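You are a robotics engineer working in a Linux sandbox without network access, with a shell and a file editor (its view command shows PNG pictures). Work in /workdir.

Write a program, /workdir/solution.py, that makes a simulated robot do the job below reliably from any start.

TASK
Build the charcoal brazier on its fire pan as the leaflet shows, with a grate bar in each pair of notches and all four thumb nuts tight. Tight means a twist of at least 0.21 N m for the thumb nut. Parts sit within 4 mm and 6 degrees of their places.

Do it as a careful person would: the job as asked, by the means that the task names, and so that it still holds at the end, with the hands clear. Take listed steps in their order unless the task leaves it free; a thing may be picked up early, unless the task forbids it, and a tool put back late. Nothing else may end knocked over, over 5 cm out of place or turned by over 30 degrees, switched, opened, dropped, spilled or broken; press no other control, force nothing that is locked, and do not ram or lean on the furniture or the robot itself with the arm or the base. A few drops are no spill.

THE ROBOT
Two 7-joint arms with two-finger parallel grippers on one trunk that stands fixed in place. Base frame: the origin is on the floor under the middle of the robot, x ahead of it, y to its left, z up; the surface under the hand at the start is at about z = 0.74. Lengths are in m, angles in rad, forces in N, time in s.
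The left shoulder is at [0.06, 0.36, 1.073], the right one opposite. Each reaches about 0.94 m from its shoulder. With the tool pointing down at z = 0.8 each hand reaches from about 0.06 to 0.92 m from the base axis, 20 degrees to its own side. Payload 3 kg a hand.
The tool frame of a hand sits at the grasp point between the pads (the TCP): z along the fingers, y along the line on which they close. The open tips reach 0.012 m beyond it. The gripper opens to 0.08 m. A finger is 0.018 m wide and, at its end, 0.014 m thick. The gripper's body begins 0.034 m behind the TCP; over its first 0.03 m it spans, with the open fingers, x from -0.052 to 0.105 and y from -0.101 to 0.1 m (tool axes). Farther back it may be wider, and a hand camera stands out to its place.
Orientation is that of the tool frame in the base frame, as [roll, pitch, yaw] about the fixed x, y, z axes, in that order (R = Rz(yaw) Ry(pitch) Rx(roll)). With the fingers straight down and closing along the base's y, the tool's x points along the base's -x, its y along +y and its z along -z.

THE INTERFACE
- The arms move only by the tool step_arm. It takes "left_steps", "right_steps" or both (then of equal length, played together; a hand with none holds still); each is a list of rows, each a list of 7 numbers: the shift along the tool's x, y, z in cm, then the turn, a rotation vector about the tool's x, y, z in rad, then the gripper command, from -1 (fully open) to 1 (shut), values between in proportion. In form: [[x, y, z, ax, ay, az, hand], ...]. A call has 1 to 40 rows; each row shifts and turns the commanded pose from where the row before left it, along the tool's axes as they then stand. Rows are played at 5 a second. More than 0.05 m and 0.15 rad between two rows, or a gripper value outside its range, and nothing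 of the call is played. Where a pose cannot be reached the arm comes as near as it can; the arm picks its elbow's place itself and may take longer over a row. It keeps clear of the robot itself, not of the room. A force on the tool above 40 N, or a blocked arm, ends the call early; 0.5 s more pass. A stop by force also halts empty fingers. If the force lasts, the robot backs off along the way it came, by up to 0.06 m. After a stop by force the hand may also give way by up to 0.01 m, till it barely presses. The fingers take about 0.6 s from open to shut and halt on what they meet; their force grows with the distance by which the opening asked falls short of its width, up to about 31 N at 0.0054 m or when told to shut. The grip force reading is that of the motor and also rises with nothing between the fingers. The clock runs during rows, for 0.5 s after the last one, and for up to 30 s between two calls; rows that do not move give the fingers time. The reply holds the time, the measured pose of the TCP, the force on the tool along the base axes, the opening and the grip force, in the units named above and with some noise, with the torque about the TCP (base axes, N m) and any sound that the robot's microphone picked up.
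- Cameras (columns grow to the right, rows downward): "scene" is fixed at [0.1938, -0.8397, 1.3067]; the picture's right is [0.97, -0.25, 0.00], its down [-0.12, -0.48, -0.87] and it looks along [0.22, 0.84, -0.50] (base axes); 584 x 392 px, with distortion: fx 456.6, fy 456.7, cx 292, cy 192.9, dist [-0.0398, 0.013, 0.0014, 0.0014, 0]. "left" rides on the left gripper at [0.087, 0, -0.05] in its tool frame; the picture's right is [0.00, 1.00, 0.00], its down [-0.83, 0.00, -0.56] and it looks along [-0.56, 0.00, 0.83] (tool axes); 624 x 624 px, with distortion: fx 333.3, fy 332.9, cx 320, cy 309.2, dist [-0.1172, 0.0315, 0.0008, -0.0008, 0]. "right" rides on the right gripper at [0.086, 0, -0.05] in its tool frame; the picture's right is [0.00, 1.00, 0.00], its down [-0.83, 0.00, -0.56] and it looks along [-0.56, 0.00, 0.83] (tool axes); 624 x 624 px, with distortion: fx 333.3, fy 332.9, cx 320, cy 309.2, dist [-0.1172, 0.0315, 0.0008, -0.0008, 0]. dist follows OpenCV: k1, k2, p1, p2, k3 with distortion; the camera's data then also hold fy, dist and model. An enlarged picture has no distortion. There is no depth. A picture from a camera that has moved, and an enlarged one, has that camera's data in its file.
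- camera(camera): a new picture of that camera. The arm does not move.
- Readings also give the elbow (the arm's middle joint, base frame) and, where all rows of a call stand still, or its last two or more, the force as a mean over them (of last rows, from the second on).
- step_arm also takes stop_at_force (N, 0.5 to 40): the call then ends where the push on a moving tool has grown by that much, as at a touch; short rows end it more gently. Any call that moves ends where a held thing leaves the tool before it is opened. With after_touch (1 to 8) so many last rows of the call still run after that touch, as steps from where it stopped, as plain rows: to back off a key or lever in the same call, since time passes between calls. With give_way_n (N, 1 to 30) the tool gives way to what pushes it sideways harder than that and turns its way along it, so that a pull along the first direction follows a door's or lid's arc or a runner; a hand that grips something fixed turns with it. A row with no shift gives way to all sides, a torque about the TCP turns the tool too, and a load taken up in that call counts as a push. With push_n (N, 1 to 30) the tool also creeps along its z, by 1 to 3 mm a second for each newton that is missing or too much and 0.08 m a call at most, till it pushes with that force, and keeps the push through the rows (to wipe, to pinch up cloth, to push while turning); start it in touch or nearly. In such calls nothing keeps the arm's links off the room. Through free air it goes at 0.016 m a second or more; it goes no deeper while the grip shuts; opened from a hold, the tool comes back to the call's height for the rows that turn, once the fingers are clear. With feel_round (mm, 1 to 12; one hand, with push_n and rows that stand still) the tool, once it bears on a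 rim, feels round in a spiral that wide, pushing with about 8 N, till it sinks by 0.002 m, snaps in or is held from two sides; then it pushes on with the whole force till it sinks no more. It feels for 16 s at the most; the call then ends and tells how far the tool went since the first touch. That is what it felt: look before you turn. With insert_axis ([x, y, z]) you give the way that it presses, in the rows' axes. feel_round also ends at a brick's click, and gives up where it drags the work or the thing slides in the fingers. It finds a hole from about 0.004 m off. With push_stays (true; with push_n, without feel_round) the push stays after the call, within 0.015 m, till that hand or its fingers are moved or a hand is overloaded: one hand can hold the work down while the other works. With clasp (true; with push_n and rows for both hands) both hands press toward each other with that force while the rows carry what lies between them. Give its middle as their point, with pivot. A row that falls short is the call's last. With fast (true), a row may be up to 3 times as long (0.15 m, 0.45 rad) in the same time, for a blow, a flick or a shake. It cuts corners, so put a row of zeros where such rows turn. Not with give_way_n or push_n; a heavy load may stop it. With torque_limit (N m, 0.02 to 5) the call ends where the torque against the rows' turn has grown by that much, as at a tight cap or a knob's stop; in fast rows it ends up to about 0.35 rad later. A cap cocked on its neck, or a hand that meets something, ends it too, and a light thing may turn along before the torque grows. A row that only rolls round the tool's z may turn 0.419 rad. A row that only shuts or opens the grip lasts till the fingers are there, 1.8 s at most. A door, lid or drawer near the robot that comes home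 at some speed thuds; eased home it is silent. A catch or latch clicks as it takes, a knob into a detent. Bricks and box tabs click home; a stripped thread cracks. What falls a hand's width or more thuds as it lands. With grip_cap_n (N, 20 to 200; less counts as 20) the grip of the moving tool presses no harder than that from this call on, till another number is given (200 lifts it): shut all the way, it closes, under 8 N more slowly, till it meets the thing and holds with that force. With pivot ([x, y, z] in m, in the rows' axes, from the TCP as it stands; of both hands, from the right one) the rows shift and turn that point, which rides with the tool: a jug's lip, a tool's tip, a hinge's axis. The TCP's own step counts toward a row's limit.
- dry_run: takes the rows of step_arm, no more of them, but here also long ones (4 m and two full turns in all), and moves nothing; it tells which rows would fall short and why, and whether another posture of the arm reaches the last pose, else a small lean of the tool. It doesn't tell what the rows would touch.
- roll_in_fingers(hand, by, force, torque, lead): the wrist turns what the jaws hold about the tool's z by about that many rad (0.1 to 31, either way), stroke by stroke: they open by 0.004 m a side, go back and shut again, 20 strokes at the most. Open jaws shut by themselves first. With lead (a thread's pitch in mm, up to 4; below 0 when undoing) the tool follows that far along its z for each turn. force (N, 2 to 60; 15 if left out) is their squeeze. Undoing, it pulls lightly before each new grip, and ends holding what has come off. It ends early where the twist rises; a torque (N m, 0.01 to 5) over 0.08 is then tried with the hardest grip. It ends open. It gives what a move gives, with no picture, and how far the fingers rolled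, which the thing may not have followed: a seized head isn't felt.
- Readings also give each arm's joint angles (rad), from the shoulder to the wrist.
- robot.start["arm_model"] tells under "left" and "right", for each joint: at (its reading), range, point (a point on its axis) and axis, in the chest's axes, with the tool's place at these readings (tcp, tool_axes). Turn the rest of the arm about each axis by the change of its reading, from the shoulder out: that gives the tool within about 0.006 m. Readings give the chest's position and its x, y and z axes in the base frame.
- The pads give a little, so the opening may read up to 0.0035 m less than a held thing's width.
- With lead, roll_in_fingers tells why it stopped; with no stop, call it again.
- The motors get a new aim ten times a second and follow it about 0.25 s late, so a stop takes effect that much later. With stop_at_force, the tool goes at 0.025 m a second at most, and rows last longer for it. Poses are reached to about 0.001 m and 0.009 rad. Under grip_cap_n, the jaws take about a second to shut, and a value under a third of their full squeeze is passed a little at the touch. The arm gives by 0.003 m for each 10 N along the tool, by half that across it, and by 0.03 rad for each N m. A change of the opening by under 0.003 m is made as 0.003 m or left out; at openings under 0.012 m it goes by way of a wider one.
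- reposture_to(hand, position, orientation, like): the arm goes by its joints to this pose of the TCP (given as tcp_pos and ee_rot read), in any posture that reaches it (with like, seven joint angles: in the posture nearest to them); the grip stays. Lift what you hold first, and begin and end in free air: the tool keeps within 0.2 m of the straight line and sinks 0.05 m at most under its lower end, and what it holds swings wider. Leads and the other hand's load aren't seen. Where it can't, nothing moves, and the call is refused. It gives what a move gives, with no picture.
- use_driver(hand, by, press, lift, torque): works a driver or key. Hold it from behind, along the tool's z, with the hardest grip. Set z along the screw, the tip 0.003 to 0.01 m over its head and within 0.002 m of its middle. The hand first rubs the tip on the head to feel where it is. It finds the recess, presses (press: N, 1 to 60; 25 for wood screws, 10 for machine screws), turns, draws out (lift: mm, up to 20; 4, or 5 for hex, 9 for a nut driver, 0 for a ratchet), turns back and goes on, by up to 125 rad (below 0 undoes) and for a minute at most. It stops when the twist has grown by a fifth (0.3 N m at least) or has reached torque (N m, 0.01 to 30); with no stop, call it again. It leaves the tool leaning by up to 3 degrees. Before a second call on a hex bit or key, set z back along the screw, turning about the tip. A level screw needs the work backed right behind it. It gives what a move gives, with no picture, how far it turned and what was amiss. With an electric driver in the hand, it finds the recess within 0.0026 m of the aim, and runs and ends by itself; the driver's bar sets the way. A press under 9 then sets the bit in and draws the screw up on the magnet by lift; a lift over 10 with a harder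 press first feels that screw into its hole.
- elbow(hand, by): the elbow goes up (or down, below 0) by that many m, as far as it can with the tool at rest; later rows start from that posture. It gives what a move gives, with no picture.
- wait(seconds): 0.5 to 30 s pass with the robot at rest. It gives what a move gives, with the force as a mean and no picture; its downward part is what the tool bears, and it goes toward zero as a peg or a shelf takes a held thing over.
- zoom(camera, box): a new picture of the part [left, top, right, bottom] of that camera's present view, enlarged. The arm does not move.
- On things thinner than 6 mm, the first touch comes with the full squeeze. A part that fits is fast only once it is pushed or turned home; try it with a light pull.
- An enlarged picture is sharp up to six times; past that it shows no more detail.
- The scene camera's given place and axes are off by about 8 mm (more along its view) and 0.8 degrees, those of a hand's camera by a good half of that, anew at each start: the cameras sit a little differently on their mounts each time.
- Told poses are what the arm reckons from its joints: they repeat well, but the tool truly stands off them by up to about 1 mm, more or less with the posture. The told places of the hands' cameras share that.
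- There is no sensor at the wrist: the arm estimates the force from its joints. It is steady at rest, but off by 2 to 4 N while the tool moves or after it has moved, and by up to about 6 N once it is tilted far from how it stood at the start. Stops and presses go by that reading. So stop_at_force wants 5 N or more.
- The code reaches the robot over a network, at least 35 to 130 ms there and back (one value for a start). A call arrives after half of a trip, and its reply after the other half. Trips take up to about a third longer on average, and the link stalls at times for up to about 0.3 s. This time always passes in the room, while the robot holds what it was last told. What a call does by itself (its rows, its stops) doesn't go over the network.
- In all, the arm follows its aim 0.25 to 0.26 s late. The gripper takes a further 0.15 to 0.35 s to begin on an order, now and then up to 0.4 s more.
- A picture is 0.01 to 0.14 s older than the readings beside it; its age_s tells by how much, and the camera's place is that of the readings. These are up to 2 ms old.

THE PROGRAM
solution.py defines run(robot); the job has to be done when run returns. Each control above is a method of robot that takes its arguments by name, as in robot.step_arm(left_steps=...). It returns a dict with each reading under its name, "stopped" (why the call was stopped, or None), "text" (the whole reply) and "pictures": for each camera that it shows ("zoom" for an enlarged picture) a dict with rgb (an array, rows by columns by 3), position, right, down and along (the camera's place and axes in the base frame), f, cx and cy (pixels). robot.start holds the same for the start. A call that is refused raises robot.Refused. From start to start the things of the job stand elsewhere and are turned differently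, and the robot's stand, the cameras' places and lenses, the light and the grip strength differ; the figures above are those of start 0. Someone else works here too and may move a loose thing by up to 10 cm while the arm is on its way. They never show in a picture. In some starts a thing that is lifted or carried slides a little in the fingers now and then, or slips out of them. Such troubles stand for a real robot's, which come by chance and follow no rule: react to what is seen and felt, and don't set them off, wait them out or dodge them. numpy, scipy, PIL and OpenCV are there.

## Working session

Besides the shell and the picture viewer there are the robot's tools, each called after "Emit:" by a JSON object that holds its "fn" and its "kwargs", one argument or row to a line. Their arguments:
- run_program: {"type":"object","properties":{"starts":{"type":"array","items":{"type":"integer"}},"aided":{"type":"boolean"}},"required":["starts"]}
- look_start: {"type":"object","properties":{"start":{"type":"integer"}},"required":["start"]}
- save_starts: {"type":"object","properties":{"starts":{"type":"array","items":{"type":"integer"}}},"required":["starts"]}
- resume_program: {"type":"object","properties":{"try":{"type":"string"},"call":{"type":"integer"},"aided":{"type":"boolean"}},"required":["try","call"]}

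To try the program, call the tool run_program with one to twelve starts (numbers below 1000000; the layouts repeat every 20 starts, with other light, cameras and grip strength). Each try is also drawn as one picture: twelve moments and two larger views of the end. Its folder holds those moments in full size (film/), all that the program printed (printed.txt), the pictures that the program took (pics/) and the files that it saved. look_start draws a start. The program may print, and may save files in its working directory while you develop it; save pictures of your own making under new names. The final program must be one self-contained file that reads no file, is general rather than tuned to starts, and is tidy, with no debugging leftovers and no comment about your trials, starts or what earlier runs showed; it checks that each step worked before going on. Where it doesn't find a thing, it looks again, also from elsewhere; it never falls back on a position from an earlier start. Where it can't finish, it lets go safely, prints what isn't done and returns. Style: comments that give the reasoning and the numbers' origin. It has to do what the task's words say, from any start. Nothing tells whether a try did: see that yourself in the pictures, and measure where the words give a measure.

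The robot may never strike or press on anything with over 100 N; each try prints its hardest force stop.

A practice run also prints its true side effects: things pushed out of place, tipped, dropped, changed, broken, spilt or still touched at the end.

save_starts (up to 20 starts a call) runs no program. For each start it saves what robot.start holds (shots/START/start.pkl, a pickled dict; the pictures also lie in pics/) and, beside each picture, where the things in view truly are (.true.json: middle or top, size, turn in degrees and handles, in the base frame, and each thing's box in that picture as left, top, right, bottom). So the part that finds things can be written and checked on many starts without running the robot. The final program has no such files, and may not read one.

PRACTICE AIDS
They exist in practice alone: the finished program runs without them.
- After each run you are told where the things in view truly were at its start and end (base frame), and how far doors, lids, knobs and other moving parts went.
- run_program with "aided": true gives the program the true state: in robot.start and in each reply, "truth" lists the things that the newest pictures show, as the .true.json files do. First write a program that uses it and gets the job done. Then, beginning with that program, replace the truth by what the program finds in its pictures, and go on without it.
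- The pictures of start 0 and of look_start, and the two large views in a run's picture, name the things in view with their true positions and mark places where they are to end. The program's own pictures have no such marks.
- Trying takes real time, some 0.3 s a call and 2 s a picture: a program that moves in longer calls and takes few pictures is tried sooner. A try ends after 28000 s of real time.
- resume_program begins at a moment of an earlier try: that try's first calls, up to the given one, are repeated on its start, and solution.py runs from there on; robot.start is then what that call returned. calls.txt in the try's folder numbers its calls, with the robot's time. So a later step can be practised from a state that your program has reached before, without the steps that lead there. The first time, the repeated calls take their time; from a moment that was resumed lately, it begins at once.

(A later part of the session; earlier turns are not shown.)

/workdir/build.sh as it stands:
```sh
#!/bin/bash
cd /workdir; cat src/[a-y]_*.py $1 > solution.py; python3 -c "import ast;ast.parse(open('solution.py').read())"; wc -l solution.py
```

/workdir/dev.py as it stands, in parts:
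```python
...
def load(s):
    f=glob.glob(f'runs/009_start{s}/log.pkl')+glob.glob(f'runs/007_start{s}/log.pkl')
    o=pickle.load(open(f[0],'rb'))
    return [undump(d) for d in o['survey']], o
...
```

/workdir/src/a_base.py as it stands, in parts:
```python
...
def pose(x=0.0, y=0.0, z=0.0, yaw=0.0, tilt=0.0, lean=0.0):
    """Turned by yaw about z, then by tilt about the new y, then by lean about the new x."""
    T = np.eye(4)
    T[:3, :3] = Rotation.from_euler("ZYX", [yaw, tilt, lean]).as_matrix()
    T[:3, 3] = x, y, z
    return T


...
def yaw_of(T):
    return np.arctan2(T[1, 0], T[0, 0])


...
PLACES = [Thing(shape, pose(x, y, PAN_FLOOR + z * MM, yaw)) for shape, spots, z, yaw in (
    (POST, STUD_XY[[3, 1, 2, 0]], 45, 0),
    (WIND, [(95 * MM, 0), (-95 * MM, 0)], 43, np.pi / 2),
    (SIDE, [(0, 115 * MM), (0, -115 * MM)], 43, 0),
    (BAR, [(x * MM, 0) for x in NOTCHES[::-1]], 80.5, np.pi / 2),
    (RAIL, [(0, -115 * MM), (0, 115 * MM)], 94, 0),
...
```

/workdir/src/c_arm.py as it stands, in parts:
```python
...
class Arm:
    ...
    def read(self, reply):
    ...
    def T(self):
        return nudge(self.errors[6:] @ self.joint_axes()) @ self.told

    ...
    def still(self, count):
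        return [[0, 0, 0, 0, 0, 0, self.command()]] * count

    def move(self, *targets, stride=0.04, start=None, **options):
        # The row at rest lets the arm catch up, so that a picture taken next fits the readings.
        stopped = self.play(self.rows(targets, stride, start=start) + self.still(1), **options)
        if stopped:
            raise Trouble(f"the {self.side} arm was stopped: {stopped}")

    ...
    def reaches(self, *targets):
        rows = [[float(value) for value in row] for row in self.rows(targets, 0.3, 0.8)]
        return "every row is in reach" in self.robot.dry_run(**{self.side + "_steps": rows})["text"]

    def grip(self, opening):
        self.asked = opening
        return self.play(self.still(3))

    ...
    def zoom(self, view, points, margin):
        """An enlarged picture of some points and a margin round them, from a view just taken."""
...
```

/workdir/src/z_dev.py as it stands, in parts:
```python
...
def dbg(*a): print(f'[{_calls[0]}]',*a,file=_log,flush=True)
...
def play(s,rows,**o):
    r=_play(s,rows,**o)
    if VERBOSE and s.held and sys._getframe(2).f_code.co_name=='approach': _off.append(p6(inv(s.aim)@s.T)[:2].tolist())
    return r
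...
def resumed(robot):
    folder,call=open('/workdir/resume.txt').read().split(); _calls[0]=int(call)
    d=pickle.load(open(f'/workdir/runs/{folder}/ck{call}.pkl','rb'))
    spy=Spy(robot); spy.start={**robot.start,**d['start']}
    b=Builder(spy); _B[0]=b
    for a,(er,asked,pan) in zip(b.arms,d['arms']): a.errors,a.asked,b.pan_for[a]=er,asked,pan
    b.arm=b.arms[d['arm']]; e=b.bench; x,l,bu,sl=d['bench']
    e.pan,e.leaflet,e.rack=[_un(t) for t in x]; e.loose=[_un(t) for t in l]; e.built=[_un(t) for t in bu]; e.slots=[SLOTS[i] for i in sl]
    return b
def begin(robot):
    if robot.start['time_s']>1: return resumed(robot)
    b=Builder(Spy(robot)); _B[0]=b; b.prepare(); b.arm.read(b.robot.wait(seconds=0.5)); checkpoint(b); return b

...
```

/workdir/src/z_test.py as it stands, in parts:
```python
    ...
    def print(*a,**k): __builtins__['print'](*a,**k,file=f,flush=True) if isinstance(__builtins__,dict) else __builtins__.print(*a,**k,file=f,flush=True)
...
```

Emit:
{"fn": "resume_program", "kwargs": {
  "try": "017_start2",
  "call": 619,
  "aided": true
}}

```text
start 2: the program ran to its end; ended at 1140 s after 15 calls; force stops 0; side effects: none; picture: runs/018_start2/film.png
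truly, at the start (base frame, m): grooved post middle [0.337, -0.088, 0.785], turned -106.0 degrees; grate bar middle [0.35, 0.335, 0.748], turned -92.0 degrees; grooved post middle [0.413, -0.272, 0.785], turned 150.0 degrees; grate bar middle [0.388, 0.31, 0.748], turned -90.0 degrees; grooved post middle [0.41, -0.398, 0.785], turned -93.0 degrees; grate bar middle [0.435, 0.292, 0.748], turned -95.0 degrees; grooved post middle [0.412, -0.331, 0.785], turned -23.0 degrees; grate bar middle [0.497, 0.341, 0.748], turned -93.0 degrees; vented wind plate middle [0.587, -0.276, 0.791], turned -80.0 degrees; notched side plate middle [0.499, -0.292, 0.791], turned -80.0 degrees; top rail middle [0.547, 0.311, 0.744], turned -91.0 degrees; vented wind plate middle [0.632, -0.268, 0.791], turned -80.0 degrees; notched side plate middle [0.543, -0.284, 0.791], turned -80.0 degrees; top rail middle [0.617, 0.414, 0.744], turned -86.0 degrees; thumb nut middle [0.787, 0.329, 0.747], turned -12.0 degrees; thumb nut middle [0.531, -0.16, 0.747], turned 148.0 degrees
truly, at the end (base frame, m): grooved post middle [0.405, -0.106, 0.809], turned -180.0 degrees; grate bar middle [0.44, 0.011, 0.845], turned -90.0 degrees; grooved post middle [0.596, 0.126, 0.809], turned -180.0 degrees; grate bar middle [0.481, 0.01, 0.845], turned -90.0 degrees; grooved post middle [0.596, -0.104, 0.809], turned 0.0 degrees; grate bar middle [0.52, 0.01, 0.845], turned -90.0 degrees; grooved post middle [0.404, 0.125, 0.809], turned 1.0 degrees; grate bar middle [0.56, 0.01, 0.845], turned -90.0 degrees; vented wind plate middle [0.405, 0.009, 0.807], turned -90.0 degrees; notched side plate middle [0.501, -0.105, 0.807], turned -180.0 degrees; top rail middle [0.501, -0.105, 0.858], turned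 -180.0 degrees; vented wind plate middle [0.595, 0.011, 0.807], turned -90.0 degrees; notched side plate middle [0.5, 0.125, 0.807], turned 0.0 degrees; top rail middle [0.501, 0.124, 0.858], turned 0.0 degrees; thumb nut middle [0.787, 0.329, 0.747], turned -12.0 degrees; thumb nut middle [0.531, -0.16, 0.747], turned 148.0 degrees
```

```bash
cd /workdir; cat runs/018_start2/dbg.txt | cut -c1-900
```

```text
[620]    roll_in_fingers left p [0.4049 0.1243 0.8817] F [-1.0, 0.1, -0.2] w 0.0423 | fingers rolled: 12.566 strokes: 6
[620] p_force: 0.1
left_joint angles: [0.607, -0.01, -0.009, 2.662, 0.009, 0.506, -1.196]
left_elbow: [0.1249, 0.315, 1.39]
right_tcp_pos: [0.3821, -0.5796, 1.1001]
right_ee_rot: [3.14, 0.004, -3.138]
right_contact_force: [-1.8, 0.1, -1.4]
right_mean force: [-1.74, 0.11, -1.16]
right_ft_torque: [-0.06, -0.14, 0.13]
right_width: 0.08
right_grasp_force: 0.1
right_joint angles: [-0.754, -0.517, 0.138, 2.503, 0.079, 1.15, -0.668]
right_elbow: [0.0061, -0.2929, 1.388]
chest position: [0.0001, -0.0001, 1.073]
chest axes: [[1.0, 0.0, 0.0], [0.0, 1.0, 0.0], [0.0, 0.0, 1.0]]
fingers rolled: 12.566
strokes: 6 dict_keys(['stopped', 'text', 'time_s', 'left_tcp_pos', 'left_ee_rot', 'left_contact_force', 'left_mean force', 'left_ft_torque', 'left_width', 'left_grasp_force', 'left_joint angles', 'left_elbow', 'right_tcp_pos', 'right_ee_rot', 'right_contact_force', 'right_mean force', 'right_ft_torque', 'right_width', 'right_grasp_force', 'right_joint angles', 'right_elbow', 'chest position', 'chest axes', 'fingers rolled', 'strokes', 'truth', 'pictures']) [-0.06 -0.05 -0.03]
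[622]   fit#1 run thumb nut 0.55 [ 0.5  1.7  2.  -0.   0.   0. ]
[622] nut at [ 0.5  1.7  6.  -0.   0.   0. ] 0.5521535826929479
[623]    roll_in_fingers left p [0.4051 0.1247 0.8791] F [-1.8, 0.2, -0.6] w 0.0423 | fingers rolled: 12.566 strokes: 6
[623]   [ 0.05 -0.1   0.11]
[625]   fit#2 run thumb nut 0.59 [ 0.5  1.4 -0.5 -0.   0.   0. ]
[625] nut at [ 0.5  1.4  3.5 -0.   0.   0. ] 0.5919344963439923
[626]    roll_in_fingers left p [0.4052 0.1244 0.8776] F [-0.6, -1.2, 0.1] w 0.0423 | fingers rolled: 12.566 strokes: 6
[626]   [0.15 0.18 0.05]
[628]   fit#3 run thumb nut 0.59 [ 0.7  1.5 -2.9 -0.   0.   0. ]
[628] nut at [ 0.7  1.5  1.1 -0.   0.   0. ] 0.5874257783034053
[629]    roll_in_fingers left p [0.4053 0.1241 0.8769] F [-0.7, -1.6, -1.0] w 0.0432 | fingers rolled: 12.566 strokes: 6
[629]   [0.22 0.22 0.03]
[631]   fit#4 run thumb nut 0.56 [ 0.5  1.5 -2.9 -0.   0.   0. ]
[631] nut at [ 0.5  1.5  1.1 -0.   0.   0. ] 0.5573062266792758
[632]    roll_in_fingers left p [0.4053 0.1246 0.8774] F [0.4, 0.2, -0.1] w 0.0433 | fingers rolled: 7.732 strokes: 9 stopped: the twist at the wrist rose to the torque asked for
[632]   [0.1  0.26 0.17]
[634]   fit#5 run thumb nut 0.59 [-2.2  0.2 -2.7 -0.   0.   0. ]
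[634] nut at [-2.2  0.2  1.3 -0.   0.   0. ] 0.590936562540116
```

```bash
cd /workdir; python3 - <<'E'
s=open('src/z_dev.py').read()
s=s.replace("folder,call=open('/workdir/resume.txt').read().split(); _calls[0]=int(call)","folder,call,*real=open('/workdir/resume.txt').read().split(); _calls[0]=int((real or [call])[0])")
open('src/z_dev.py','w').write(s)
E
cat > src/z_run1.py <<'E'
def run(robot):
    b=begin(robot); arm=b.arm; g=b.bench.pan.T@PLACES[14].T
    def nut():
        r=b.robot.zoom(camera=arm.side,box=[270,400,390,520])
        return [(t['name'],t['centre'],{k:v for k,v in t.items() if k not in('name','centre','box','size')}) for t in r['truth'] if 'nut' in t['name']]
    dbg(nut(),arm.joints)
    # unwind the wrist, grip, turn in small steps
    arm.move(arm.T@pose(yaw=1.2))
    r=arm.read(b.robot.wait(seconds=0.5)); dbg('open',arm.torque,arm.force,arm.joints)
    arm.grip(0); dbg('shut',arm.torque,arm.force,arm.opening)
    for k in range(16):
        arm.play([[0,0,0,0,0,0.075,1]]*2+arm.still(2))
        dbg(k,'tz',arm.torque,'F',arm.force,'yaw',round(np.degrees(yaw_of(arm.T)),1),'z',arm.T[2,3].round(4),arm.opening,nut())
    arm.grip(0.04); dbg('open',arm.torque,arm.force,nut())
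E
echo "017_start2 619 628" > resume.txt; ./build.sh "src/z_dev.py src/z_run1.py"
```

```text
1200 solution.py
```

Emit:
{"fn": "resume_program", "kwargs": {
  "try": "018_start2",
  "call": 628,
  "aided": true
}}

```text
start 2: the program ran to its end; ended at 1038 s after 38 calls; force stops 0; side effects: none; picture: runs/019_start2/film.png
truly, at the start (base frame, m): grooved post middle [0.337, -0.088, 0.785], turned -106.0 degrees; grate bar middle [0.35, 0.335, 0.748], turned -92.0 degrees; grooved post middle [0.413, -0.272, 0.785], turned 150.0 degrees; grate bar middle [0.388, 0.31, 0.748], turned -90.0 degrees; grooved post middle [0.41, -0.398, 0.785], turned -93.0 degrees; grate bar middle [0.435, 0.292, 0.748], turned -95.0 degrees; grooved post middle [0.412, -0.331, 0.785], turned -23.0 degrees; grate bar middle [0.497, 0.341, 0.748], turned -93.0 degrees; vented wind plate middle [0.587, -0.276, 0.791], turned -80.0 degrees; notched side plate middle [0.499, -0.292, 0.791], turned -80.0 degrees; top rail middle [0.547, 0.311, 0.744], turned -91.0 degrees; vented wind plate middle [0.632, -0.268, 0.791], turned -80.0 degrees; notched side plate middle [0.543, -0.284, 0.791], turned -80.0 degrees; top rail middle [0.617, 0.414, 0.744], turned -86.0 degrees; thumb nut middle [0.787, 0.329, 0.747], turned -12.0 degrees; thumb nut middle [0.531, -0.16, 0.747], turned 148.0 degrees
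truly, at the end (base frame, m): grooved post middle [0.405, -0.106, 0.809], turned -180.0 degrees; grate bar middle [0.44, 0.011, 0.845], turned -90.0 degrees; grooved post middle [0.596, 0.126, 0.809], turned -180.0 degrees; grate bar middle [0.481, 0.01, 0.845], turned -90.0 degrees; grooved post middle [0.596, -0.104, 0.809], turned 0.0 degrees; grate bar middle [0.52, 0.01, 0.845], turned -90.0 degrees; grooved post middle [0.404, 0.124, 0.809], turned 1.0 degrees; grate bar middle [0.56, 0.01, 0.845], turned -90.0 degrees; vented wind plate middle [0.405, 0.009, 0.807], turned -90.0 degrees; notched side plate middle [0.501, -0.105, 0.807], turned -179.0 degrees; top rail middle [0.501, -0.105, 0.858], turned -180.0 degrees; vented wind plate middle [0.595, 0.011, 0.807], turned -90.0 degrees; notched side plate middle [0.5, 0.125, 0.807], turned 0.0 degrees; top rail middle [0.501, 0.124, 0.858], turned 0.0 degrees; thumb nut middle [0.787, 0.329, 0.747], turned -12.0 degrees; thumb nut middle [0.531, -0.16, 0.747], turned 148.0 degrees
```

```bash
cd /workdir; cat runs/019_start2/dbg.txt | sed 's/  */ /g' | cut -c1-260
```

```text
[629] [('thumb nut', [0.787, 0.329, 0.747], {'yaw': -12.0, 'tilt': 0, 'foot_top_z': [0.74, 0.754]}), ('thumb nut', [0.531, -0.16, 0.747], {'yaw': 148.0, 'tilt': 0, 'foot_top_z': [0.74, 0.754]})] [ 0.33 0.007 0.265 2.649 0.019 0.52 -1.227]
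[631] open [0.08 0.07 0.26] [-0.1 -0.4 0.5] [ 0.335 0.005 0.262 2.651 0.024 0.518 -0.03 ]
[632] shut [0.09 0.06 0.24] [-0.1 -0.4 0.4] 0.0271
[634] 0 tz [0.22 0.12 0.24] F [-0.6 -0.7 0.8] yaw -43.1 z 0.8766 0.0271 [('thumb nut', [0.787, 0.329, 0.747], {'yaw': -12.0, 'tilt': 0, 'foot_top_z': [0.74, 0.754]}), ('thumb nut', [0.531, -0.16, 0.747], {'yaw': 148.0, 'tilt': 0, 'foot_top_z': [0.74, 0.754]})]
[636] 1 tz [ 0.06 -0.16 0.04] F [-0.9 -0.7 0.7] yaw -51.8 z 0.8765 0.0269 [('thumb nut', [0.787, 0.329, 0.747], {'yaw': -12.0, 'tilt': 0, 'foot_top_z': [0.74, 0.754]}), ('thumb nut', [0.531, -0.16, 0.747], {'yaw': 148.0, 'tilt': 0, 'foot_top_z': [0.74, 0.754]}
[638] 2 tz [0.09 0.08 0.15] F [-0.2 -0.6 -0.9] yaw -60.4 z 0.8765 0.0269 [('thumb nut', [0.787, 0.329, 0.747], {'yaw': -12.0, 'tilt': 0, 'foot_top_z': [0.74, 0.754]}), ('thumb nut', [0.531, -0.16, 0.747], {'yaw': 148.0, 'tilt': 0, 'foot_top_z': [0.74, 0.754]})
[640] 3 tz [ 0.27 -0.16 0.09] F [-0.6 -0.7 -0.3] yaw -69.1 z 0.8765 0.0269 [('thumb nut', [0.787, 0.329, 0.747], {'yaw': -12.0, 'tilt': 0, 'foot_top_z': [0.74, 0.754]}), ('thumb nut', [0.531, -0.16, 0.747], {'yaw': 148.0, 'tilt': 0, 'foot_top_z': [0.74, 0.754]
[642] 4 tz [ 0.29 -0.25 0.08] F [-0.3 -1.1 -0.8] yaw -77.5 z 0.8765 0.0271 [('thumb nut', [0.787, 0.329, 0.747], {'yaw': -12.0, 'tilt': 0, 'foot_top_z': [0.74, 0.754]}), ('thumb nut', [0.531, -0.16, 0.747], {'yaw': 148.0, 'tilt': 0, 'foot_top_z': [0.74, 0.754]
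[644] 5 tz [ 0.09 -0.11 0.27] F [-0.5 0.1 0.4] yaw -86.3 z 0.8764 0.0271 [('thumb nut', [0.787, 0.329, 0.747], {'yaw': -12.0, 'tilt': 0, 'foot_top_z': [0.74, 0.754]}), ('thumb nut', [0.531, -0.16, 0.747], {'yaw': 148.0, 'tilt': 0, 'foot_top_z': [0.74, 0.754]})
[646] 6 tz [-0.05 -0.09 0.22] F [-0.3 0.3 -0.3] yaw -94.7 z 0.8764 0.0271 [('thumb nut', [0.787, 0.329, 0.747], {'yaw': -12.0, 'tilt': 0, 'foot_top_z': [0.74, 0.754]}), ('thumb nut', [0.531, -0.16, 0.747], {'yaw': 148.0, 'tilt': 0, 'foot_top_z': [0.74, 0.754]}
[648] 7 tz [ 0.03 -0.12 0.16] F [0.5 0. 0.2] yaw -103.1 z 0.8764 0.0269 [('thumb nut', [0.787, 0.329, 0.747], {'yaw': -12.0, 'tilt': 0, 'foot_top_z': [0.74, 0.754]}), ('thumb nut', [0.531, -0.16, 0.747], {'yaw': 148.0, 'tilt': 0, 'foot_top_z': [0.74, 0.754]})]
[650] 8 tz [0.12 0.02 0.33] F [ 0.4 -0.2 -0.4] yaw -111.7 z 0.8764 0.0269 [('thumb nut', [0.787, 0.329, 0.747], {'yaw': -12.0, 'tilt': 0, 'foot_top_z': [0.74, 0.754]}), ('thumb nut', [0.531, -0.16, 0.747], {'yaw': 148.0, 'tilt': 0, 'foot_top_z': [0.74, 0.754]}
[652] 9 tz [-0.12 0.02 0.14] F [-1.3 0.9 1.3] yaw -120.3 z 0.8764 0.0269 [('thumb nut', [0.787, 0.329, 0.747], {'yaw': -12.0, 'tilt': 0, 'foot_top_z': [0.74, 0.754]}), ('thumb nut', [0.531, -0.16, 0.747], {'yaw': 148.0, 'tilt': 0, 'foot_top_z': [0.74, 0.754]})
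[654] 10 tz [-0.34 -0.08 0.53] F [-1.6 0.6 0.3] yaw -128.7 z 0.8763 0.0271 [('thumb nut', [0.787, 0.329, 0.747], {'yaw': -12.0, 'tilt': 0, 'foot_top_z': [0.74, 0.754]}), ('thumb nut', [0.531, -0.16, 0.747], {'yaw': 148.0, 'tilt': 0, 'foot_top_z': [0.74, 0.754]
[656] 11 tz [-0.04 -0.15 0.48] F [-1.6 1.8 3.2] yaw -137.3 z 0.8764 0.0276 [('thumb nut', [0.787, 0.329, 0.747], {'yaw': -12.0, 'tilt': 0, 'foot_top_z': [0.74, 0.754]}), ('thumb nut', [0.531, -0.16, 0.747], {'yaw': 148.0, 'tilt': 0, 'foot_top_z': [0.74, 0.754]
[658] 12 tz [-0.12 -0.12 0.22] F [-1.5 -0.2 1.1] yaw -146.3 z 0.8764 0.0276 [('thumb nut', [0.787, 0.329, 0.747], {'yaw': -12.0, 'tilt': 0, 'foot_top_z': [0.74, 0.754]}), ('thumb nut', [0.531, -0.16, 0.747], {'yaw': 148.0, 'tilt': 0, 'foot_top_z': [0.74, 0.754
[660] 13 tz [0.04 0.14 0.19] F [-2. 1.9 3.6] yaw -155.0 z 0.8764 0.0271 [('thumb nut', [0.787, 0.329, 0.747], {'yaw': -12.0, 'tilt': 0, 'foot_top_z': [0.74, 0.754]}), ('thumb nut', [0.531, -0.16, 0.747], {'yaw': 148.0, 'tilt': 0, 'foot_top_z': [0.74, 0.754]})]
[662] 14 tz [0.09 0.27 0.62] F [0.8 1.4 0.7] yaw -162.9 z 0.8764 0.0272 [('thumb nut', [0.787, 0.329, 0.747], {'yaw': -12.0, 'tilt': 0, 'foot_top_z': [0.74, 0.754]}), ('thumb nut', [0.531, -0.16, 0.747], {'yaw': 148.0, 'tilt': 0, 'foot_top_z': [0.74, 0.754]})]
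[664] 15 tz [-0.44 0.18 0.4 ] F [-0.6 0. 0.4] yaw -171.8 z 0.8764 0.0277 [('thumb nut', [0.787, 0.329, 0.747], {'yaw': -12.0, 'tilt': 0, 'foot_top_z': [0.74, 0.754]}), ('thumb nut', [0.531, -0.16, 0.747], {'yaw': 148.0, 'tilt': 0, 'foot_top_z': [0.74, 0.754]})
[666] open [-0.17 0.17 0.28] [-0.3 0.4 0.3] [('thumb nut', [0.787, 0.329, 0.747], {'yaw': -12.0, 'tilt': 0, 'foot_top_z': [0.74, 0.754]}), ('thumb nut', [0.531, -0.16, 0.747], {'yaw': 148.0, 'tilt': 0, 'foot_top_z': [0.74, 0.754]})]
```

```bash
cd /workdir; cat > src/z_run1.py <<'E'
def run(robot):
    b=begin(robot); arm=b.arm; g=b.bench.pan.T@PLACES[14].T
    def tz(n):
        o=[]
        for _ in range(n): arm.read(b.robot.wait(seconds=0.5)); o.append(arm.torque[2])
        return np.array(o)
    arm.asked=0.04
    arm.move(arm.T@pose(yaw=1.2)); o=tz(12); dbg('after back',o.mean().round(2),o.std().round(2))
    arm.move(arm.T@pose(yaw=-0.2)); o=tz(12); dbg('after fwd',o.mean().round(2),o.std().round(2))
    arm.grip(0); o=tz(12); dbg('shut',o.mean().round(2),o.std().round(2),arm.opening)
    for sg in (1,-1):
      for k in range(16):
        arm.play([[0,0,0,0,0,0.04*sg,1]]); a=arm.torque[2]; o=tz(6)
        dbg(k,a,o,'mean',o.mean().round(2),'yaw',round(np.degrees(yaw_of(arm.T)),1),arm.opening)
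        if k%2==0: b.robot.zoom(camera=arm.side,box=[270,400,390,520])
    arm.grip(0.04); o=tz(12); dbg('open',o.mean().round(2))
E
echo "017_start2 619 666" > resume.txt; ./build.sh "src/z_dev.py src/z_run1.py"
```

```text
1202 solution.py
```

Emit:
{"fn": "resume_program", "kwargs": {
  "try": "019_start2",
  "call": 666,
  "aided": false
}}

```text
start 2: the program ran to its end; ended at 1334 s after 292 calls; force stops 0; side effects: none; picture: runs/020_start2/film.png
truly, at the start (base frame, m): grooved post middle [0.337, -0.088, 0.785], turned -106.0 degrees; grate bar middle [0.35, 0.335, 0.748], turned -92.0 degrees; grooved post middle [0.413, -0.272, 0.785], turned 150.0 degrees; grate bar middle [0.388, 0.31, 0.748], turned -90.0 degrees; grooved post middle [0.41, -0.398, 0.785], turned -93.0 degrees; grate bar middle [0.435, 0.292, 0.748], turned -95.0 degrees; grooved post middle [0.412, -0.331, 0.785], turned -23.0 degrees; grate bar middle [0.497, 0.341, 0.748], turned -93.0 degrees; vented wind plate middle [0.587, -0.276, 0.791], turned -80.0 degrees; notched side plate middle [0.499, -0.292, 0.791], turned -80.0 degrees; top rail middle [0.547, 0.311, 0.744], turned -91.0 degrees; vented wind plate middle [0.632, -0.268, 0.791], turned -80.0 degrees; notched side plate middle [0.543, -0.284, 0.791], turned -80.0 degrees; top rail middle [0.617, 0.414, 0.744], turned -86.0 degrees; thumb nut middle [0.787, 0.329, 0.747], turned -12.0 degrees; thumb nut middle [0.531, -0.16, 0.747], turned 148.0 degrees
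truly, at the end (base frame, m): grooved post middle [0.405, -0.106, 0.809], turned -180.0 degrees; grate bar middle [0.44, 0.011, 0.845], turned -90.0 degrees; grooved post middle [0.596, 0.126, 0.809], turned -180.0 degrees; grate bar middle [0.481, 0.01, 0.845], turned -90.0 degrees; grooved post middle [0.596, -0.104, 0.809], turned 0.0 degrees; grate bar middle [0.52, 0.01, 0.845], turned -90.0 degrees; grooved post middle [0.404, 0.124, 0.809], turned 1.0 degrees; grate bar middle [0.56, 0.01, 0.845], turned -90.0 degrees; vented wind plate middle [0.405, 0.009, 0.807], turned -90.0 degrees; notched side plate middle [0.501, -0.105, 0.807], turned -179.0 degrees; top rail middle [0.501, -0.105, 0.858], turned -180.0 degrees; vented wind plate middle [0.595, 0.011, 0.807], turned -90.0 degrees; notched side plate middle [0.5, 0.125, 0.807], turned 0.0 degrees; top rail middle [0.501, 0.124, 0.858], turned 0.0 degrees; thumb nut middle [0.787, 0.329, 0.747], turned -12.0 degrees; thumb nut middle [0.531, -0.16, 0.747], turned 148.0 degrees
```

```bash
cd /workdir; cat runs/020_start2/dbg.txt | sed 's/  */ /g' | cut -c1-160
```

```text
[679] after back 0.21 0.01
[692] after fwd -0.14 0.01
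[705] shut 0.01 0.02 0.0277
[712] 0 0.21 [0.07 0.04 0.07 0.05 0.04 0. ] mean 0.05 yaw -117.2 0.0277
[720] 1 0.37 [0.21 0.19 0.17 0.18 0.16 0.21] mean 0.19 yaw -119.5 0.0275
[727] 2 0.08 [ 0.09 0.04 -0.02 -0.05 -0.08 -0.08] mean -0.02 yaw -121.9 0.0274
[735] 3 0.14 [0.12 0.1 0.09 0.07 0.08 0.01] mean 0.08 yaw -124.1 0.0272
[742] 4 0.29 [0.24 0.1 0.08 0.12 0.12 0.1 ] mean 0.13 yaw -126.2 0.0269
[750] 5 0.47 [0.36 0.29 0.32 0.31 0.29 0.3 ] mean 0.31 yaw -128.3 0.0271
[757] 6 0.78 [0.62 0.55 0.58 0.62 0.61 0.61] mean 0.6 yaw -130.5 0.0271
[765] 7 0.68 [0.56 0.43 0.4 0.49 0.42 0.38] mean 0.45 yaw -132.7 0.0272
[772] 8 0.65 [0.45 0.39 0.45 0.48 0.42 0.37] mean 0.43 yaw -134.9 0.0273
[780] 9 0.59 [0.44 0.43 0.41 0.33 0.39 0.46] mean 0.41 yaw -137.4 0.0275
[787] 10 0.43 [0.24 0.28 0.17 0.23 0.11 0.26] mean 0.22 yaw -139.8 0.0276
[795] 11 0.42 [0.27 0.18 0.19 0.26 0.24 0.17] mean 0.22 yaw -142.4 0.0277
[802] 12 0.53 [0.38 0.33 0.42 0.28 0.32 0.3 ] mean 0.34 yaw -144.5 0.0277
[810] 13 0.49 [0.34 0.32 0.23 0.17 0.31 0.16] mean 0.26 yaw -146.9 0.0277
[817] 14 0.41 [0.24 0.17 0.14 0.14 0.15 0.19] mean 0.17 yaw -149.3 0.0276
[825] 15 0.34 [0.25 0.17 0.16 0.16 0.15 0.17] mean 0.18 yaw -151.5 0.0275
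[832] 0 0.08 [0.28 0.32 0.38 0.35 0.3 0.32] mean 0.32 yaw -149.5 0.0276
[840] 1 -0.18 [-0.08 0.05 0.02 0.07 0.13 0.15] mean 0.06 yaw -147.0 0.0277
[847] 2 -0.27 [-0.03 -0.05 -0.12 0. 0.03 -0.1 ] mean -0.05 yaw -144.8 0.0277
[855] 3 0.0 [0.15 0.2 0.18 0.12 0.1 0.17] mean 0.15 yaw -142.5 0.0277
[862] 4 0.12 [0.3 0.34 0.27 0.25 0.3 0.39] mean 0.31 yaw -139.8 0.0276
[870] 5 0.05 [0.25 0.25 0.21 0.23 0.21 0.27] mean 0.24 yaw -137.6 0.0276
[877] 6 0.18 [0.3 0.36 0.41 0.46 0.43 0.46] mean 0.4 yaw -135.2 0.0274
[885] 7 0.31 [0.3 0.42 0.5 0.54 0.52 0.5 ] mean 0.46 yaw -132.9 0.0272
[892] 8 0.06 [0.1 0.22 0.32 0.28 0.28 0.29] mean 0.25 yaw -130.7 0.0271
[900] 9 -0.16 [-0.01 0.04 0.05 0.06 0.08 0.08] mean 0.05 yaw -128.5 0.0269
[907] 10 -0.21 [-0.04 -0.04 -0.02 0.06 -0.02 0.07] mean 0.0 yaw -126.6 0.0269
[915] 11 -0.31 [-0.13 -0.07 -0.06 -0.15 -0.08 -0.06] mean -0.09 yaw -124.3 0.0271
[922] 12 -0.29 [-0.22 -0.14 -0.11 0. -0.03 -0.02] mean -0.09 yaw -121.9 0.0271
[930] 13 -0.2 [-0.01 -0.02 0.07 0.08 0.08 0.08] mean 0.05 yaw -119.5 0.0271
[937] 14 -0.21 [-0.15 -0.06 -0.03 -0.01 0.04 0. ] mean -0.03 yaw -117.3 0.0271
[945] 15 -0.07 [-0.01 -0.03 0.05 -0.02 0.03 -0.05] mean -0.0 yaw -115.0 0.0271
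[958] open 0.06
```

```bash
cd /workdir; python3 - <<'E'
import json,glob,numpy as np
for s in range(20):
    T={}
    for f in glob.glob(f'shots/{s}/pics/*.true.json'):
        d=json.load(open(f)); d=d if isinstance(d,list) else d.get('things',d.get('truth'))
        for t in d:
            c=t.get('centre') or t.get('middle') or t.get('top'); T[(t['name'],tuple(c))]=t
    bars=sorted((c[0],c[1],round(t['yaw'])) for (n,c),t in T.items() if 'bar' in n or 'rail' in n)
    print(s,[b for b in bars if b[0]<0.34],'posts',[c[:2] for (n,c),t in T.items() if 'post' in n and c[0]<0.3],[ (n,c[:2]) for (n,c),t in T.items() if 'pan' in n])
E
cat src/z_reach.py | head -50
```

```text
0 [(0.229, 0.398, -96), (0.291, 0.395, -95)] posts [(0.252, -0.365)] []
1 [(0.293, 0.426, -84), (0.338, 0.405, -90)] posts [] []
2 [] posts [] []
3 [(0.277, 0.466, -90), (0.339, 0.411, -95)] posts [] []
4 [(0.223, 0.329, -86), (0.281, 0.478, -88), (0.335, 0.468, -88)] posts [(0.261, -0.038), (0.249, 0.04)] []
5 [(0.322, 0.281, -88)] posts [] []
6 [(0.225, 0.128, -85), (0.284, 0.306, -92), (0.324, 0.29, -92)] posts [(0.26, -0.298), (0.239, -0.388)] []
7 [(0.277, 0.419, -99), (0.338, 0.438, -92)] posts [] []
8 [(0.339, 0.314, -89)] posts [] []
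9 [(0.285, 0.333, -89), (0.331, 0.285, -94)] posts [] []
10 [(0.299, 0.414, -90)] posts [] []
11 [(0.241, 0.198, 86), (0.291, 0.381, -93)] posts [] []
12 [(0.225, 0.456, -82), (0.294, 0.483, -90), (0.336, 0.476, -87)] posts [(0.293, -0.071)] []
13 [(0.245, 0.259, -86), (0.297, 0.302, -87)] posts [] []
14 [(0.238, 0.266, -78), (0.298, 0.374, 88), (0.338, 0.308, -88)] posts [(0.227, -0.201)] []
15 [(0.264, 0.411, -91), (0.335, 0.412, -95)] posts [] []
16 [(0.241, 0.418, -84), (0.299, 0.411, -91)] posts [] []
17 [(0.28, 0.445, -94), (0.336, 0.452, -95)] posts [(0.271, -0.027)] []
18 [(0.288, 0.413, -90)] posts [] []
19 [(0.277, 0.267, -88), (0.322, 0.298, 92)] posts [] []

import pickle
np.set_printoptions(precision=3, suppress=True, linewidth=200)
def dump(view): return dict(view.__dict__, arm=view.arm.side, fields={})
def run(robot):
    L, R = Arm(robot,'left'), Arm(robot,'right')
    for a in (L,R): a.move(pose(*a.T[:2,3],1.15))
    # hand pictures
    V=[]
    L.move(pose(0.5,0.12,1.0)); 
    for H in (viewpoint((0.5,0.12,1.03),0.35,np.pi/2,-0.9,up=0.1),):
        print(R.reaches(H)); R.move(H); V.append((dump(R.look()),L.T))
        L.move(pose(0.5,0.12,1.0,-np.pi/2)); V.append((dump(R.look()),L.T))
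        L.grip(0.0); V.append((dump(R.look()),L.T))
        L.move(pose(0.5,0.12,1.0,0)); V.append((dump(R.look()),L.T))
    pickle.dump(V,open('hand.pkl','wb'))
    R.move(pose(0.5,-0.3,1.15)); R.move(pose(0.38,-0.58,1.12))
    f=open('reach.txt','w')
    L.grip(0.03)
    def dry(a,*T):
        rows = [[float(value) for value in row] for row in a.rows(T, 0.3, 0.8)]
        return robot.dry_run(**{a.side + "_steps": rows})["text"]
    for yaw in (-np.pi/2,np.pi/2):
      L.move(pose(0.45,0.36,1.05,yaw))
      for tilt in (0,0.35,0.6,-0.2):
        for x,y in ((0.225,0.30),(0.225,0.40),(0.225,0.48),(0.26,0.30),(0.26,0.40),(0.26,0.48),(0.29,0.30),(0.29,0.40),(0.29,0.48)):
            t=dry(L,pose(x,y,0.85,yaw,tilt),pose(x,y,0.755,yaw,tilt))
            print('L',round(yaw,1),tilt,x,y,repr(t),file=f)
    L.move(pose(0.45,0.36,1.05,0))
    for tilt in (0.35,0.52,0.7):
        for x,y in ((0.205,0.30),(0.205,0.40),(0.205,0.48),(0.24,0.36),(0.27,0.36)):
            t=dry(L,pose(x,y,0.85,0,tilt),pose(x,y,0.757,0,tilt))
            print('L',0,tilt,x,y,repr(t),file=f)
    L.move(pose(0.45,0.6,1.15,0)); L.move(pose(0.25,0.85,1.15,0))
    for yaw in (np.pi/2,-np.pi/2):
      R.move(pose(0.45,0.0,1.1,yaw))
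      for tilt in (0,0.35,-0.2):
        for x,y in ((0.225,0.27),(0.225,0.33),(0.225,0.40),(0.26,0.30),(0.26,0.40),(0.29,0.30),(0.29,0.40),(0.29,0.45)):
            t=dry(R,pose(x,y,0.95,yaw,tilt),pose(x,y,0.755,yaw,tilt))
            print('R',round(yaw,1),tilt,x,y,repr(t),file=f)
    f.close()
```

```bash
cd /workdir; f=$(ls runs/*/reach.txt | tail -1); echo $f; grep "^R" $f | sed 's/every row is in reach/OK/' | cut -c1-230 | head -50; python3 -c "
import pickle;d=pickle.load(open('shots/0/start.pkl','rb'));m=d['arm_model']['left']
import numpy as np; np.set_printoptions(precision=3,suppress=True,linewidth=200)
for k,v in m.items(): print(k,np.array(v).tolist())"
```

```text
runs/008_start0/reach.txt
R 1.6 0 0.225 0.27 'right hand would fall short: row 2, 3 (row 2: the arm would meet the other arm; short by 0.034 m and 0.0 rad; no clear posture reaches the last pose from here; it does with the tool turned by [0.0, 0.262, 0.0] 
R 1.6 0 0.225 0.33 'right hand would fall short: row 2, 3 (row 2: the arm would meet the other arm; short by 0.061 m and 0.0 rad; no clear posture reaches the last pose from here; it does with the tool turned by [0.0, 0.524, 0.0] 
R 1.6 0 0.225 0.4 'right hand would fall short: row 2, 3 (row 2: the arm would meet the other arm; short by 0.059 m and 0.0 rad; no clear posture reaches the last pose from here)'
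R 1.6 0 0.26 0.3 'OK'
R 1.6 0 0.26 0.4 'right hand would fall short: row 2, 3 (row 2: the arm would meet the other arm; short by 0.023 m and 0.0 rad; another posture of the arm reaches the last pose)'
R 1.6 0 0.29 0.3 'OK'
R 1.6 0 0.29 0.4 'OK'
R 1.6 0 0.29 0.45 'right hand would fall short: row 2, 3 (row 2: the arm is stretched; short by 0.054 m and 0.0 rad; no clear posture reaches the last pose from here)'
R 1.6 0.35 0.225 0.27 'right hand would fall short: row 2, 3 (row 2: the arm would meet the other arm; short by 0.049 m and 0.052 rad; no clear posture reaches the last pose from here; it does with the tool turned by [0.367, 0.349
R 1.6 0.35 0.225 0.33 'right hand would fall short: row 2, 3 (row 2: the arm would meet the other arm; short by 0.053 m and 0.035 rad; no clear posture reaches the last pose from here)'
R 1.6 0.35 0.225 0.4 'right hand would fall short: row 2, 3 (row 2: the arm would meet the other arm; short by 0.065 m and 0.052 rad; no clear posture reaches the last pose from here)'
R 1.6 0.35 0.26 0.3 'right hand would fall short: row 3 (row 3: the arm would meet the other arm; short by 0.195 m and 0.0 rad; another posture of the arm reaches the last pose)'
R 1.6 0.35 0.26 0.4 'right hand would fall short: row 2, 3 (row 2: the arm is stretched; short by 0.069 m and 0.052 rad; no clear posture reaches the last pose from here)'
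R 1.6 0.35 0.29 0.3 'OK'
R 1.6 0.35 0.29 0.4 'right hand would fall short: row 2, 3 (row 2: the arm is stretched; short by 0.077 m and 0.052 rad; no clear posture reaches the last pose from here)'
R 1.6 0.35 0.29 0.45 'right hand would fall short: row 2, 3 (row 2: the arm is stretched; short by 0.132 m and 0.087 rad; no clear posture reaches the last pose from here)'
R 1.6 -0.2 0.225 0.27 'right hand would fall short: row 2 (row 2: the arm would meet the other arm; short by 0.018 m and 0.017 rad; another posture of the arm reaches the last pose)'
R 1.6 -0.2 0.225 0.33 'right hand would fall short: row 2, 3 (row 2: the arm would meet the other arm; short by 0.056 m and 0.017 rad; no clear posture reaches the last pose from here; it does with the tool turned by [0.0, 0.506, 
R 1.6 -0.2 0.225 0.4 'right hand would fall short: row 2, 3 (row 2: the arm would meet the other arm; short by 0.06 m and 0.017 rad; no clear posture reaches the last pose from here)'
R 1.6 -0.2 0.26 0.3 'OK'
R 1.6 -0.2 0.26 0.4 'right hand would fall short: row 2, 3 (row 2: the arm would meet the other arm; short by 0.023 m and 0.017 rad; another posture of the arm reaches the last pose)'
R 1.6 -0.2 0.29 0.3 'OK'
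R 1.6 -0.2 0.29 0.4 'OK'
R 1.6 -0.2 0.29 0.45 'right hand would fall short: row 3 (row 3: the arm is stretched; short by 0.049 m and 0.0 rad; no clear posture reaches the last pose from here)'
R -1.6 0 0.225 0.27 'right hand would fall short: row 8, 9 (row 8: the arm would meet the other arm; short by 0.028 m and 0.471 rad; no clear posture reaches the last pose from here; it does with the tool turned by [0.0, 0.262, 0.
R -1.6 0 0.225 0.33 'right hand would fall short: row 8, 9 (row 8: the arm would meet the other arm; short by 0.028 m and 0.419 rad; no clear posture reaches the last pose from here; it does with the tool turned by [0.0, 0.524, 0.
R -1.6 0 0.225 0.4 'right hand would fall short: row 7, 8, 9 (row 7: the arm would meet the other arm; short by 0.05 m and 0.663 rad; no clear posture reaches the last pose from here)'
R -1.6 0 0.26 0.3 'OK'
R -1.6 0 0.26 0.4 'right hand would fall short: row 7, 8, 9 (row 7: the arm would meet the other arm; short by 0.009 m and 0.122 rad; another posture of the arm reaches the last pose)'
R -1.6 0 0.29 0.3 'OK'
R -1.6 0 0.29 0.4 'right hand would fall short: row 8, 9 (row 8: the arm would meet the other arm; short by 0.024 m and 0.332 rad; another posture of the arm reaches the last pose)'
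R -1.6 0 0.29 0.45 'right hand would fall short: row 8, 9 (row 8: joint 3 at its end (1 is at the shoulder); short by 0.052 m and 0.646 rad; no clear posture reaches the last pose from here)'
R -1.6 0.35 0.225 0.27 'right hand would fall short: row 9, 10 (row 9: the arm would meet the other arm; short by 0.037 m and 0.611 rad; another posture of the arm reaches the last pose)'
R -1.6 0.35 0.225 0.33 'right hand would fall short: row 8, 9, 10 (row 8: the arm would meet the other arm; short by 0.014 m and 0.209 rad; no clear posture reaches the last pose from here; it does with the tool turned by [0.0, 0.
R -1.6 0.35 0.225 0.4 'right hand would fall short: row 9, 10 (row 9: the arm would meet the other arm; short by 0.048 m and 0.628 rad; no clear posture reaches the last pose from here)'
R -1.6 0.35 0.26 0.3 'OK'
R -1.6 0.35 0.26 0.4 "right hand would fall short: row 10 (row 10: the arm would meet the robot's body; short by 0.035 m and 0.0 rad; no clear posture reaches the last pose from here; it does with the tool turned by [0.0, 0.244, 0
R -1.6 0.35 0.29 0.3 'OK'
R -1.6 0.35 0.29 0.4 'right hand would fall short: row 7, 8, 9, 10 (row 7: the arm would meet the other arm; short by 0.02 m and 0.279 rad; another posture of the arm reaches the last pose)'
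R -1.6 0.35 0.29 0.45 'right hand would fall short: row 7, 8, 9, 10 (row 7: the arm would meet the other arm; short by 0.033 m and 0.419 rad; another posture of the arm reaches the last pose)'
R -1.6 -0.2 0.225 0.27 'right hand would fall short: row 9, 10 (row 9: the arm would meet the other arm; short by 0.022 m and 0.367 rad; no clear posture reaches the last pose from here; it does with the tool turned by [0.192, 0.1
R -1.6 -0.2 0.225 0.33 'right hand would fall short: row 9, 10 (row 9: the arm would meet the other arm; short by 0.012 m and 0.175 rad; no clear posture reaches the last pose from here)'
R -1.6 -0.2 0.225 0.4 'right hand would fall short: row 9, 10 (row 9: the arm would meet the other arm; short by 0.049 m and 0.628 rad; no clear posture reaches the last pose from here)'
R -1.6 -0.2 0.26 0.3 'right hand would fall short: row 9, 10 (row 9: the arm would meet the other arm; short by 0.03 m and 0.489 rad; another posture of the arm reaches the last pose)'
R -1.6 -0.2 0.26 0.4 'right hand would fall short: row 9, 10 (row 9: the arm is stretched; short by 0.035 m and 0.454 rad; no clear posture reaches the last pose from here)'
R -1.6 -0.2 0.29 0.3 'OK'
R -1.6 -0.2 0.29 0.4 'right hand would fall short: row 9, 10 (row 9: joint 3 at its end (1 is at the shoulder); short by 0.042 m and 0.559 rad; no clear posture reaches the last pose from here; it does with the tool turned by [0.5
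R -1.6 -0.2 0.29 0.45 'right hand would fall short: row 8, 9, 10 (row 8: joint 3 at its end (1 is at the shoulder); short by 0.034 m and 0.419 rad; no clear posture reaches the last pose from here)'
at [0.36128, -0.02897, 0.10489, 2.29232, 0.00454, 0.87685, 0.46234]
range [[-2.86234, 2.86234], [-1.72788, 1.72788], [-2.86234, 2.86234], [0.10472, 3.03687], [-2.86234, 2.86234], [-0.57596, 3.12414], [-3.64774, 2.07694]]
point [[0.06, 0.36, 0.0], [0.06, 0.36, 0.0], [0.0514, 0.3632, 0.3159], [0.1251, 0.3262, 0.3182], [0.4364, 0.1701, 0.1365], [0.4364, 0.1701, 0.1365], [0.5152, 0.1307, 0.0296]]
axis [[0.0, 0.0, -1.0], [0.3535, 0.9354, 0.0], [0.0271, -0.0102, -0.9996], [0.4495, 0.8933, 0.003], [-0.6882, 0.3442, 0.6387], [0.4469, 0.8946, -0.0005], [-0.0009, 0.0009, 1.0]]
slides [False, False, False, False, False, False, False]
tcp [0.5153, 0.1306, -0.0704]
tool_axes [[-1.0, 0.001, -0.0009], [0.001, 1.0, -0.0009], [0.0009, -0.0009, -1.0]]
```

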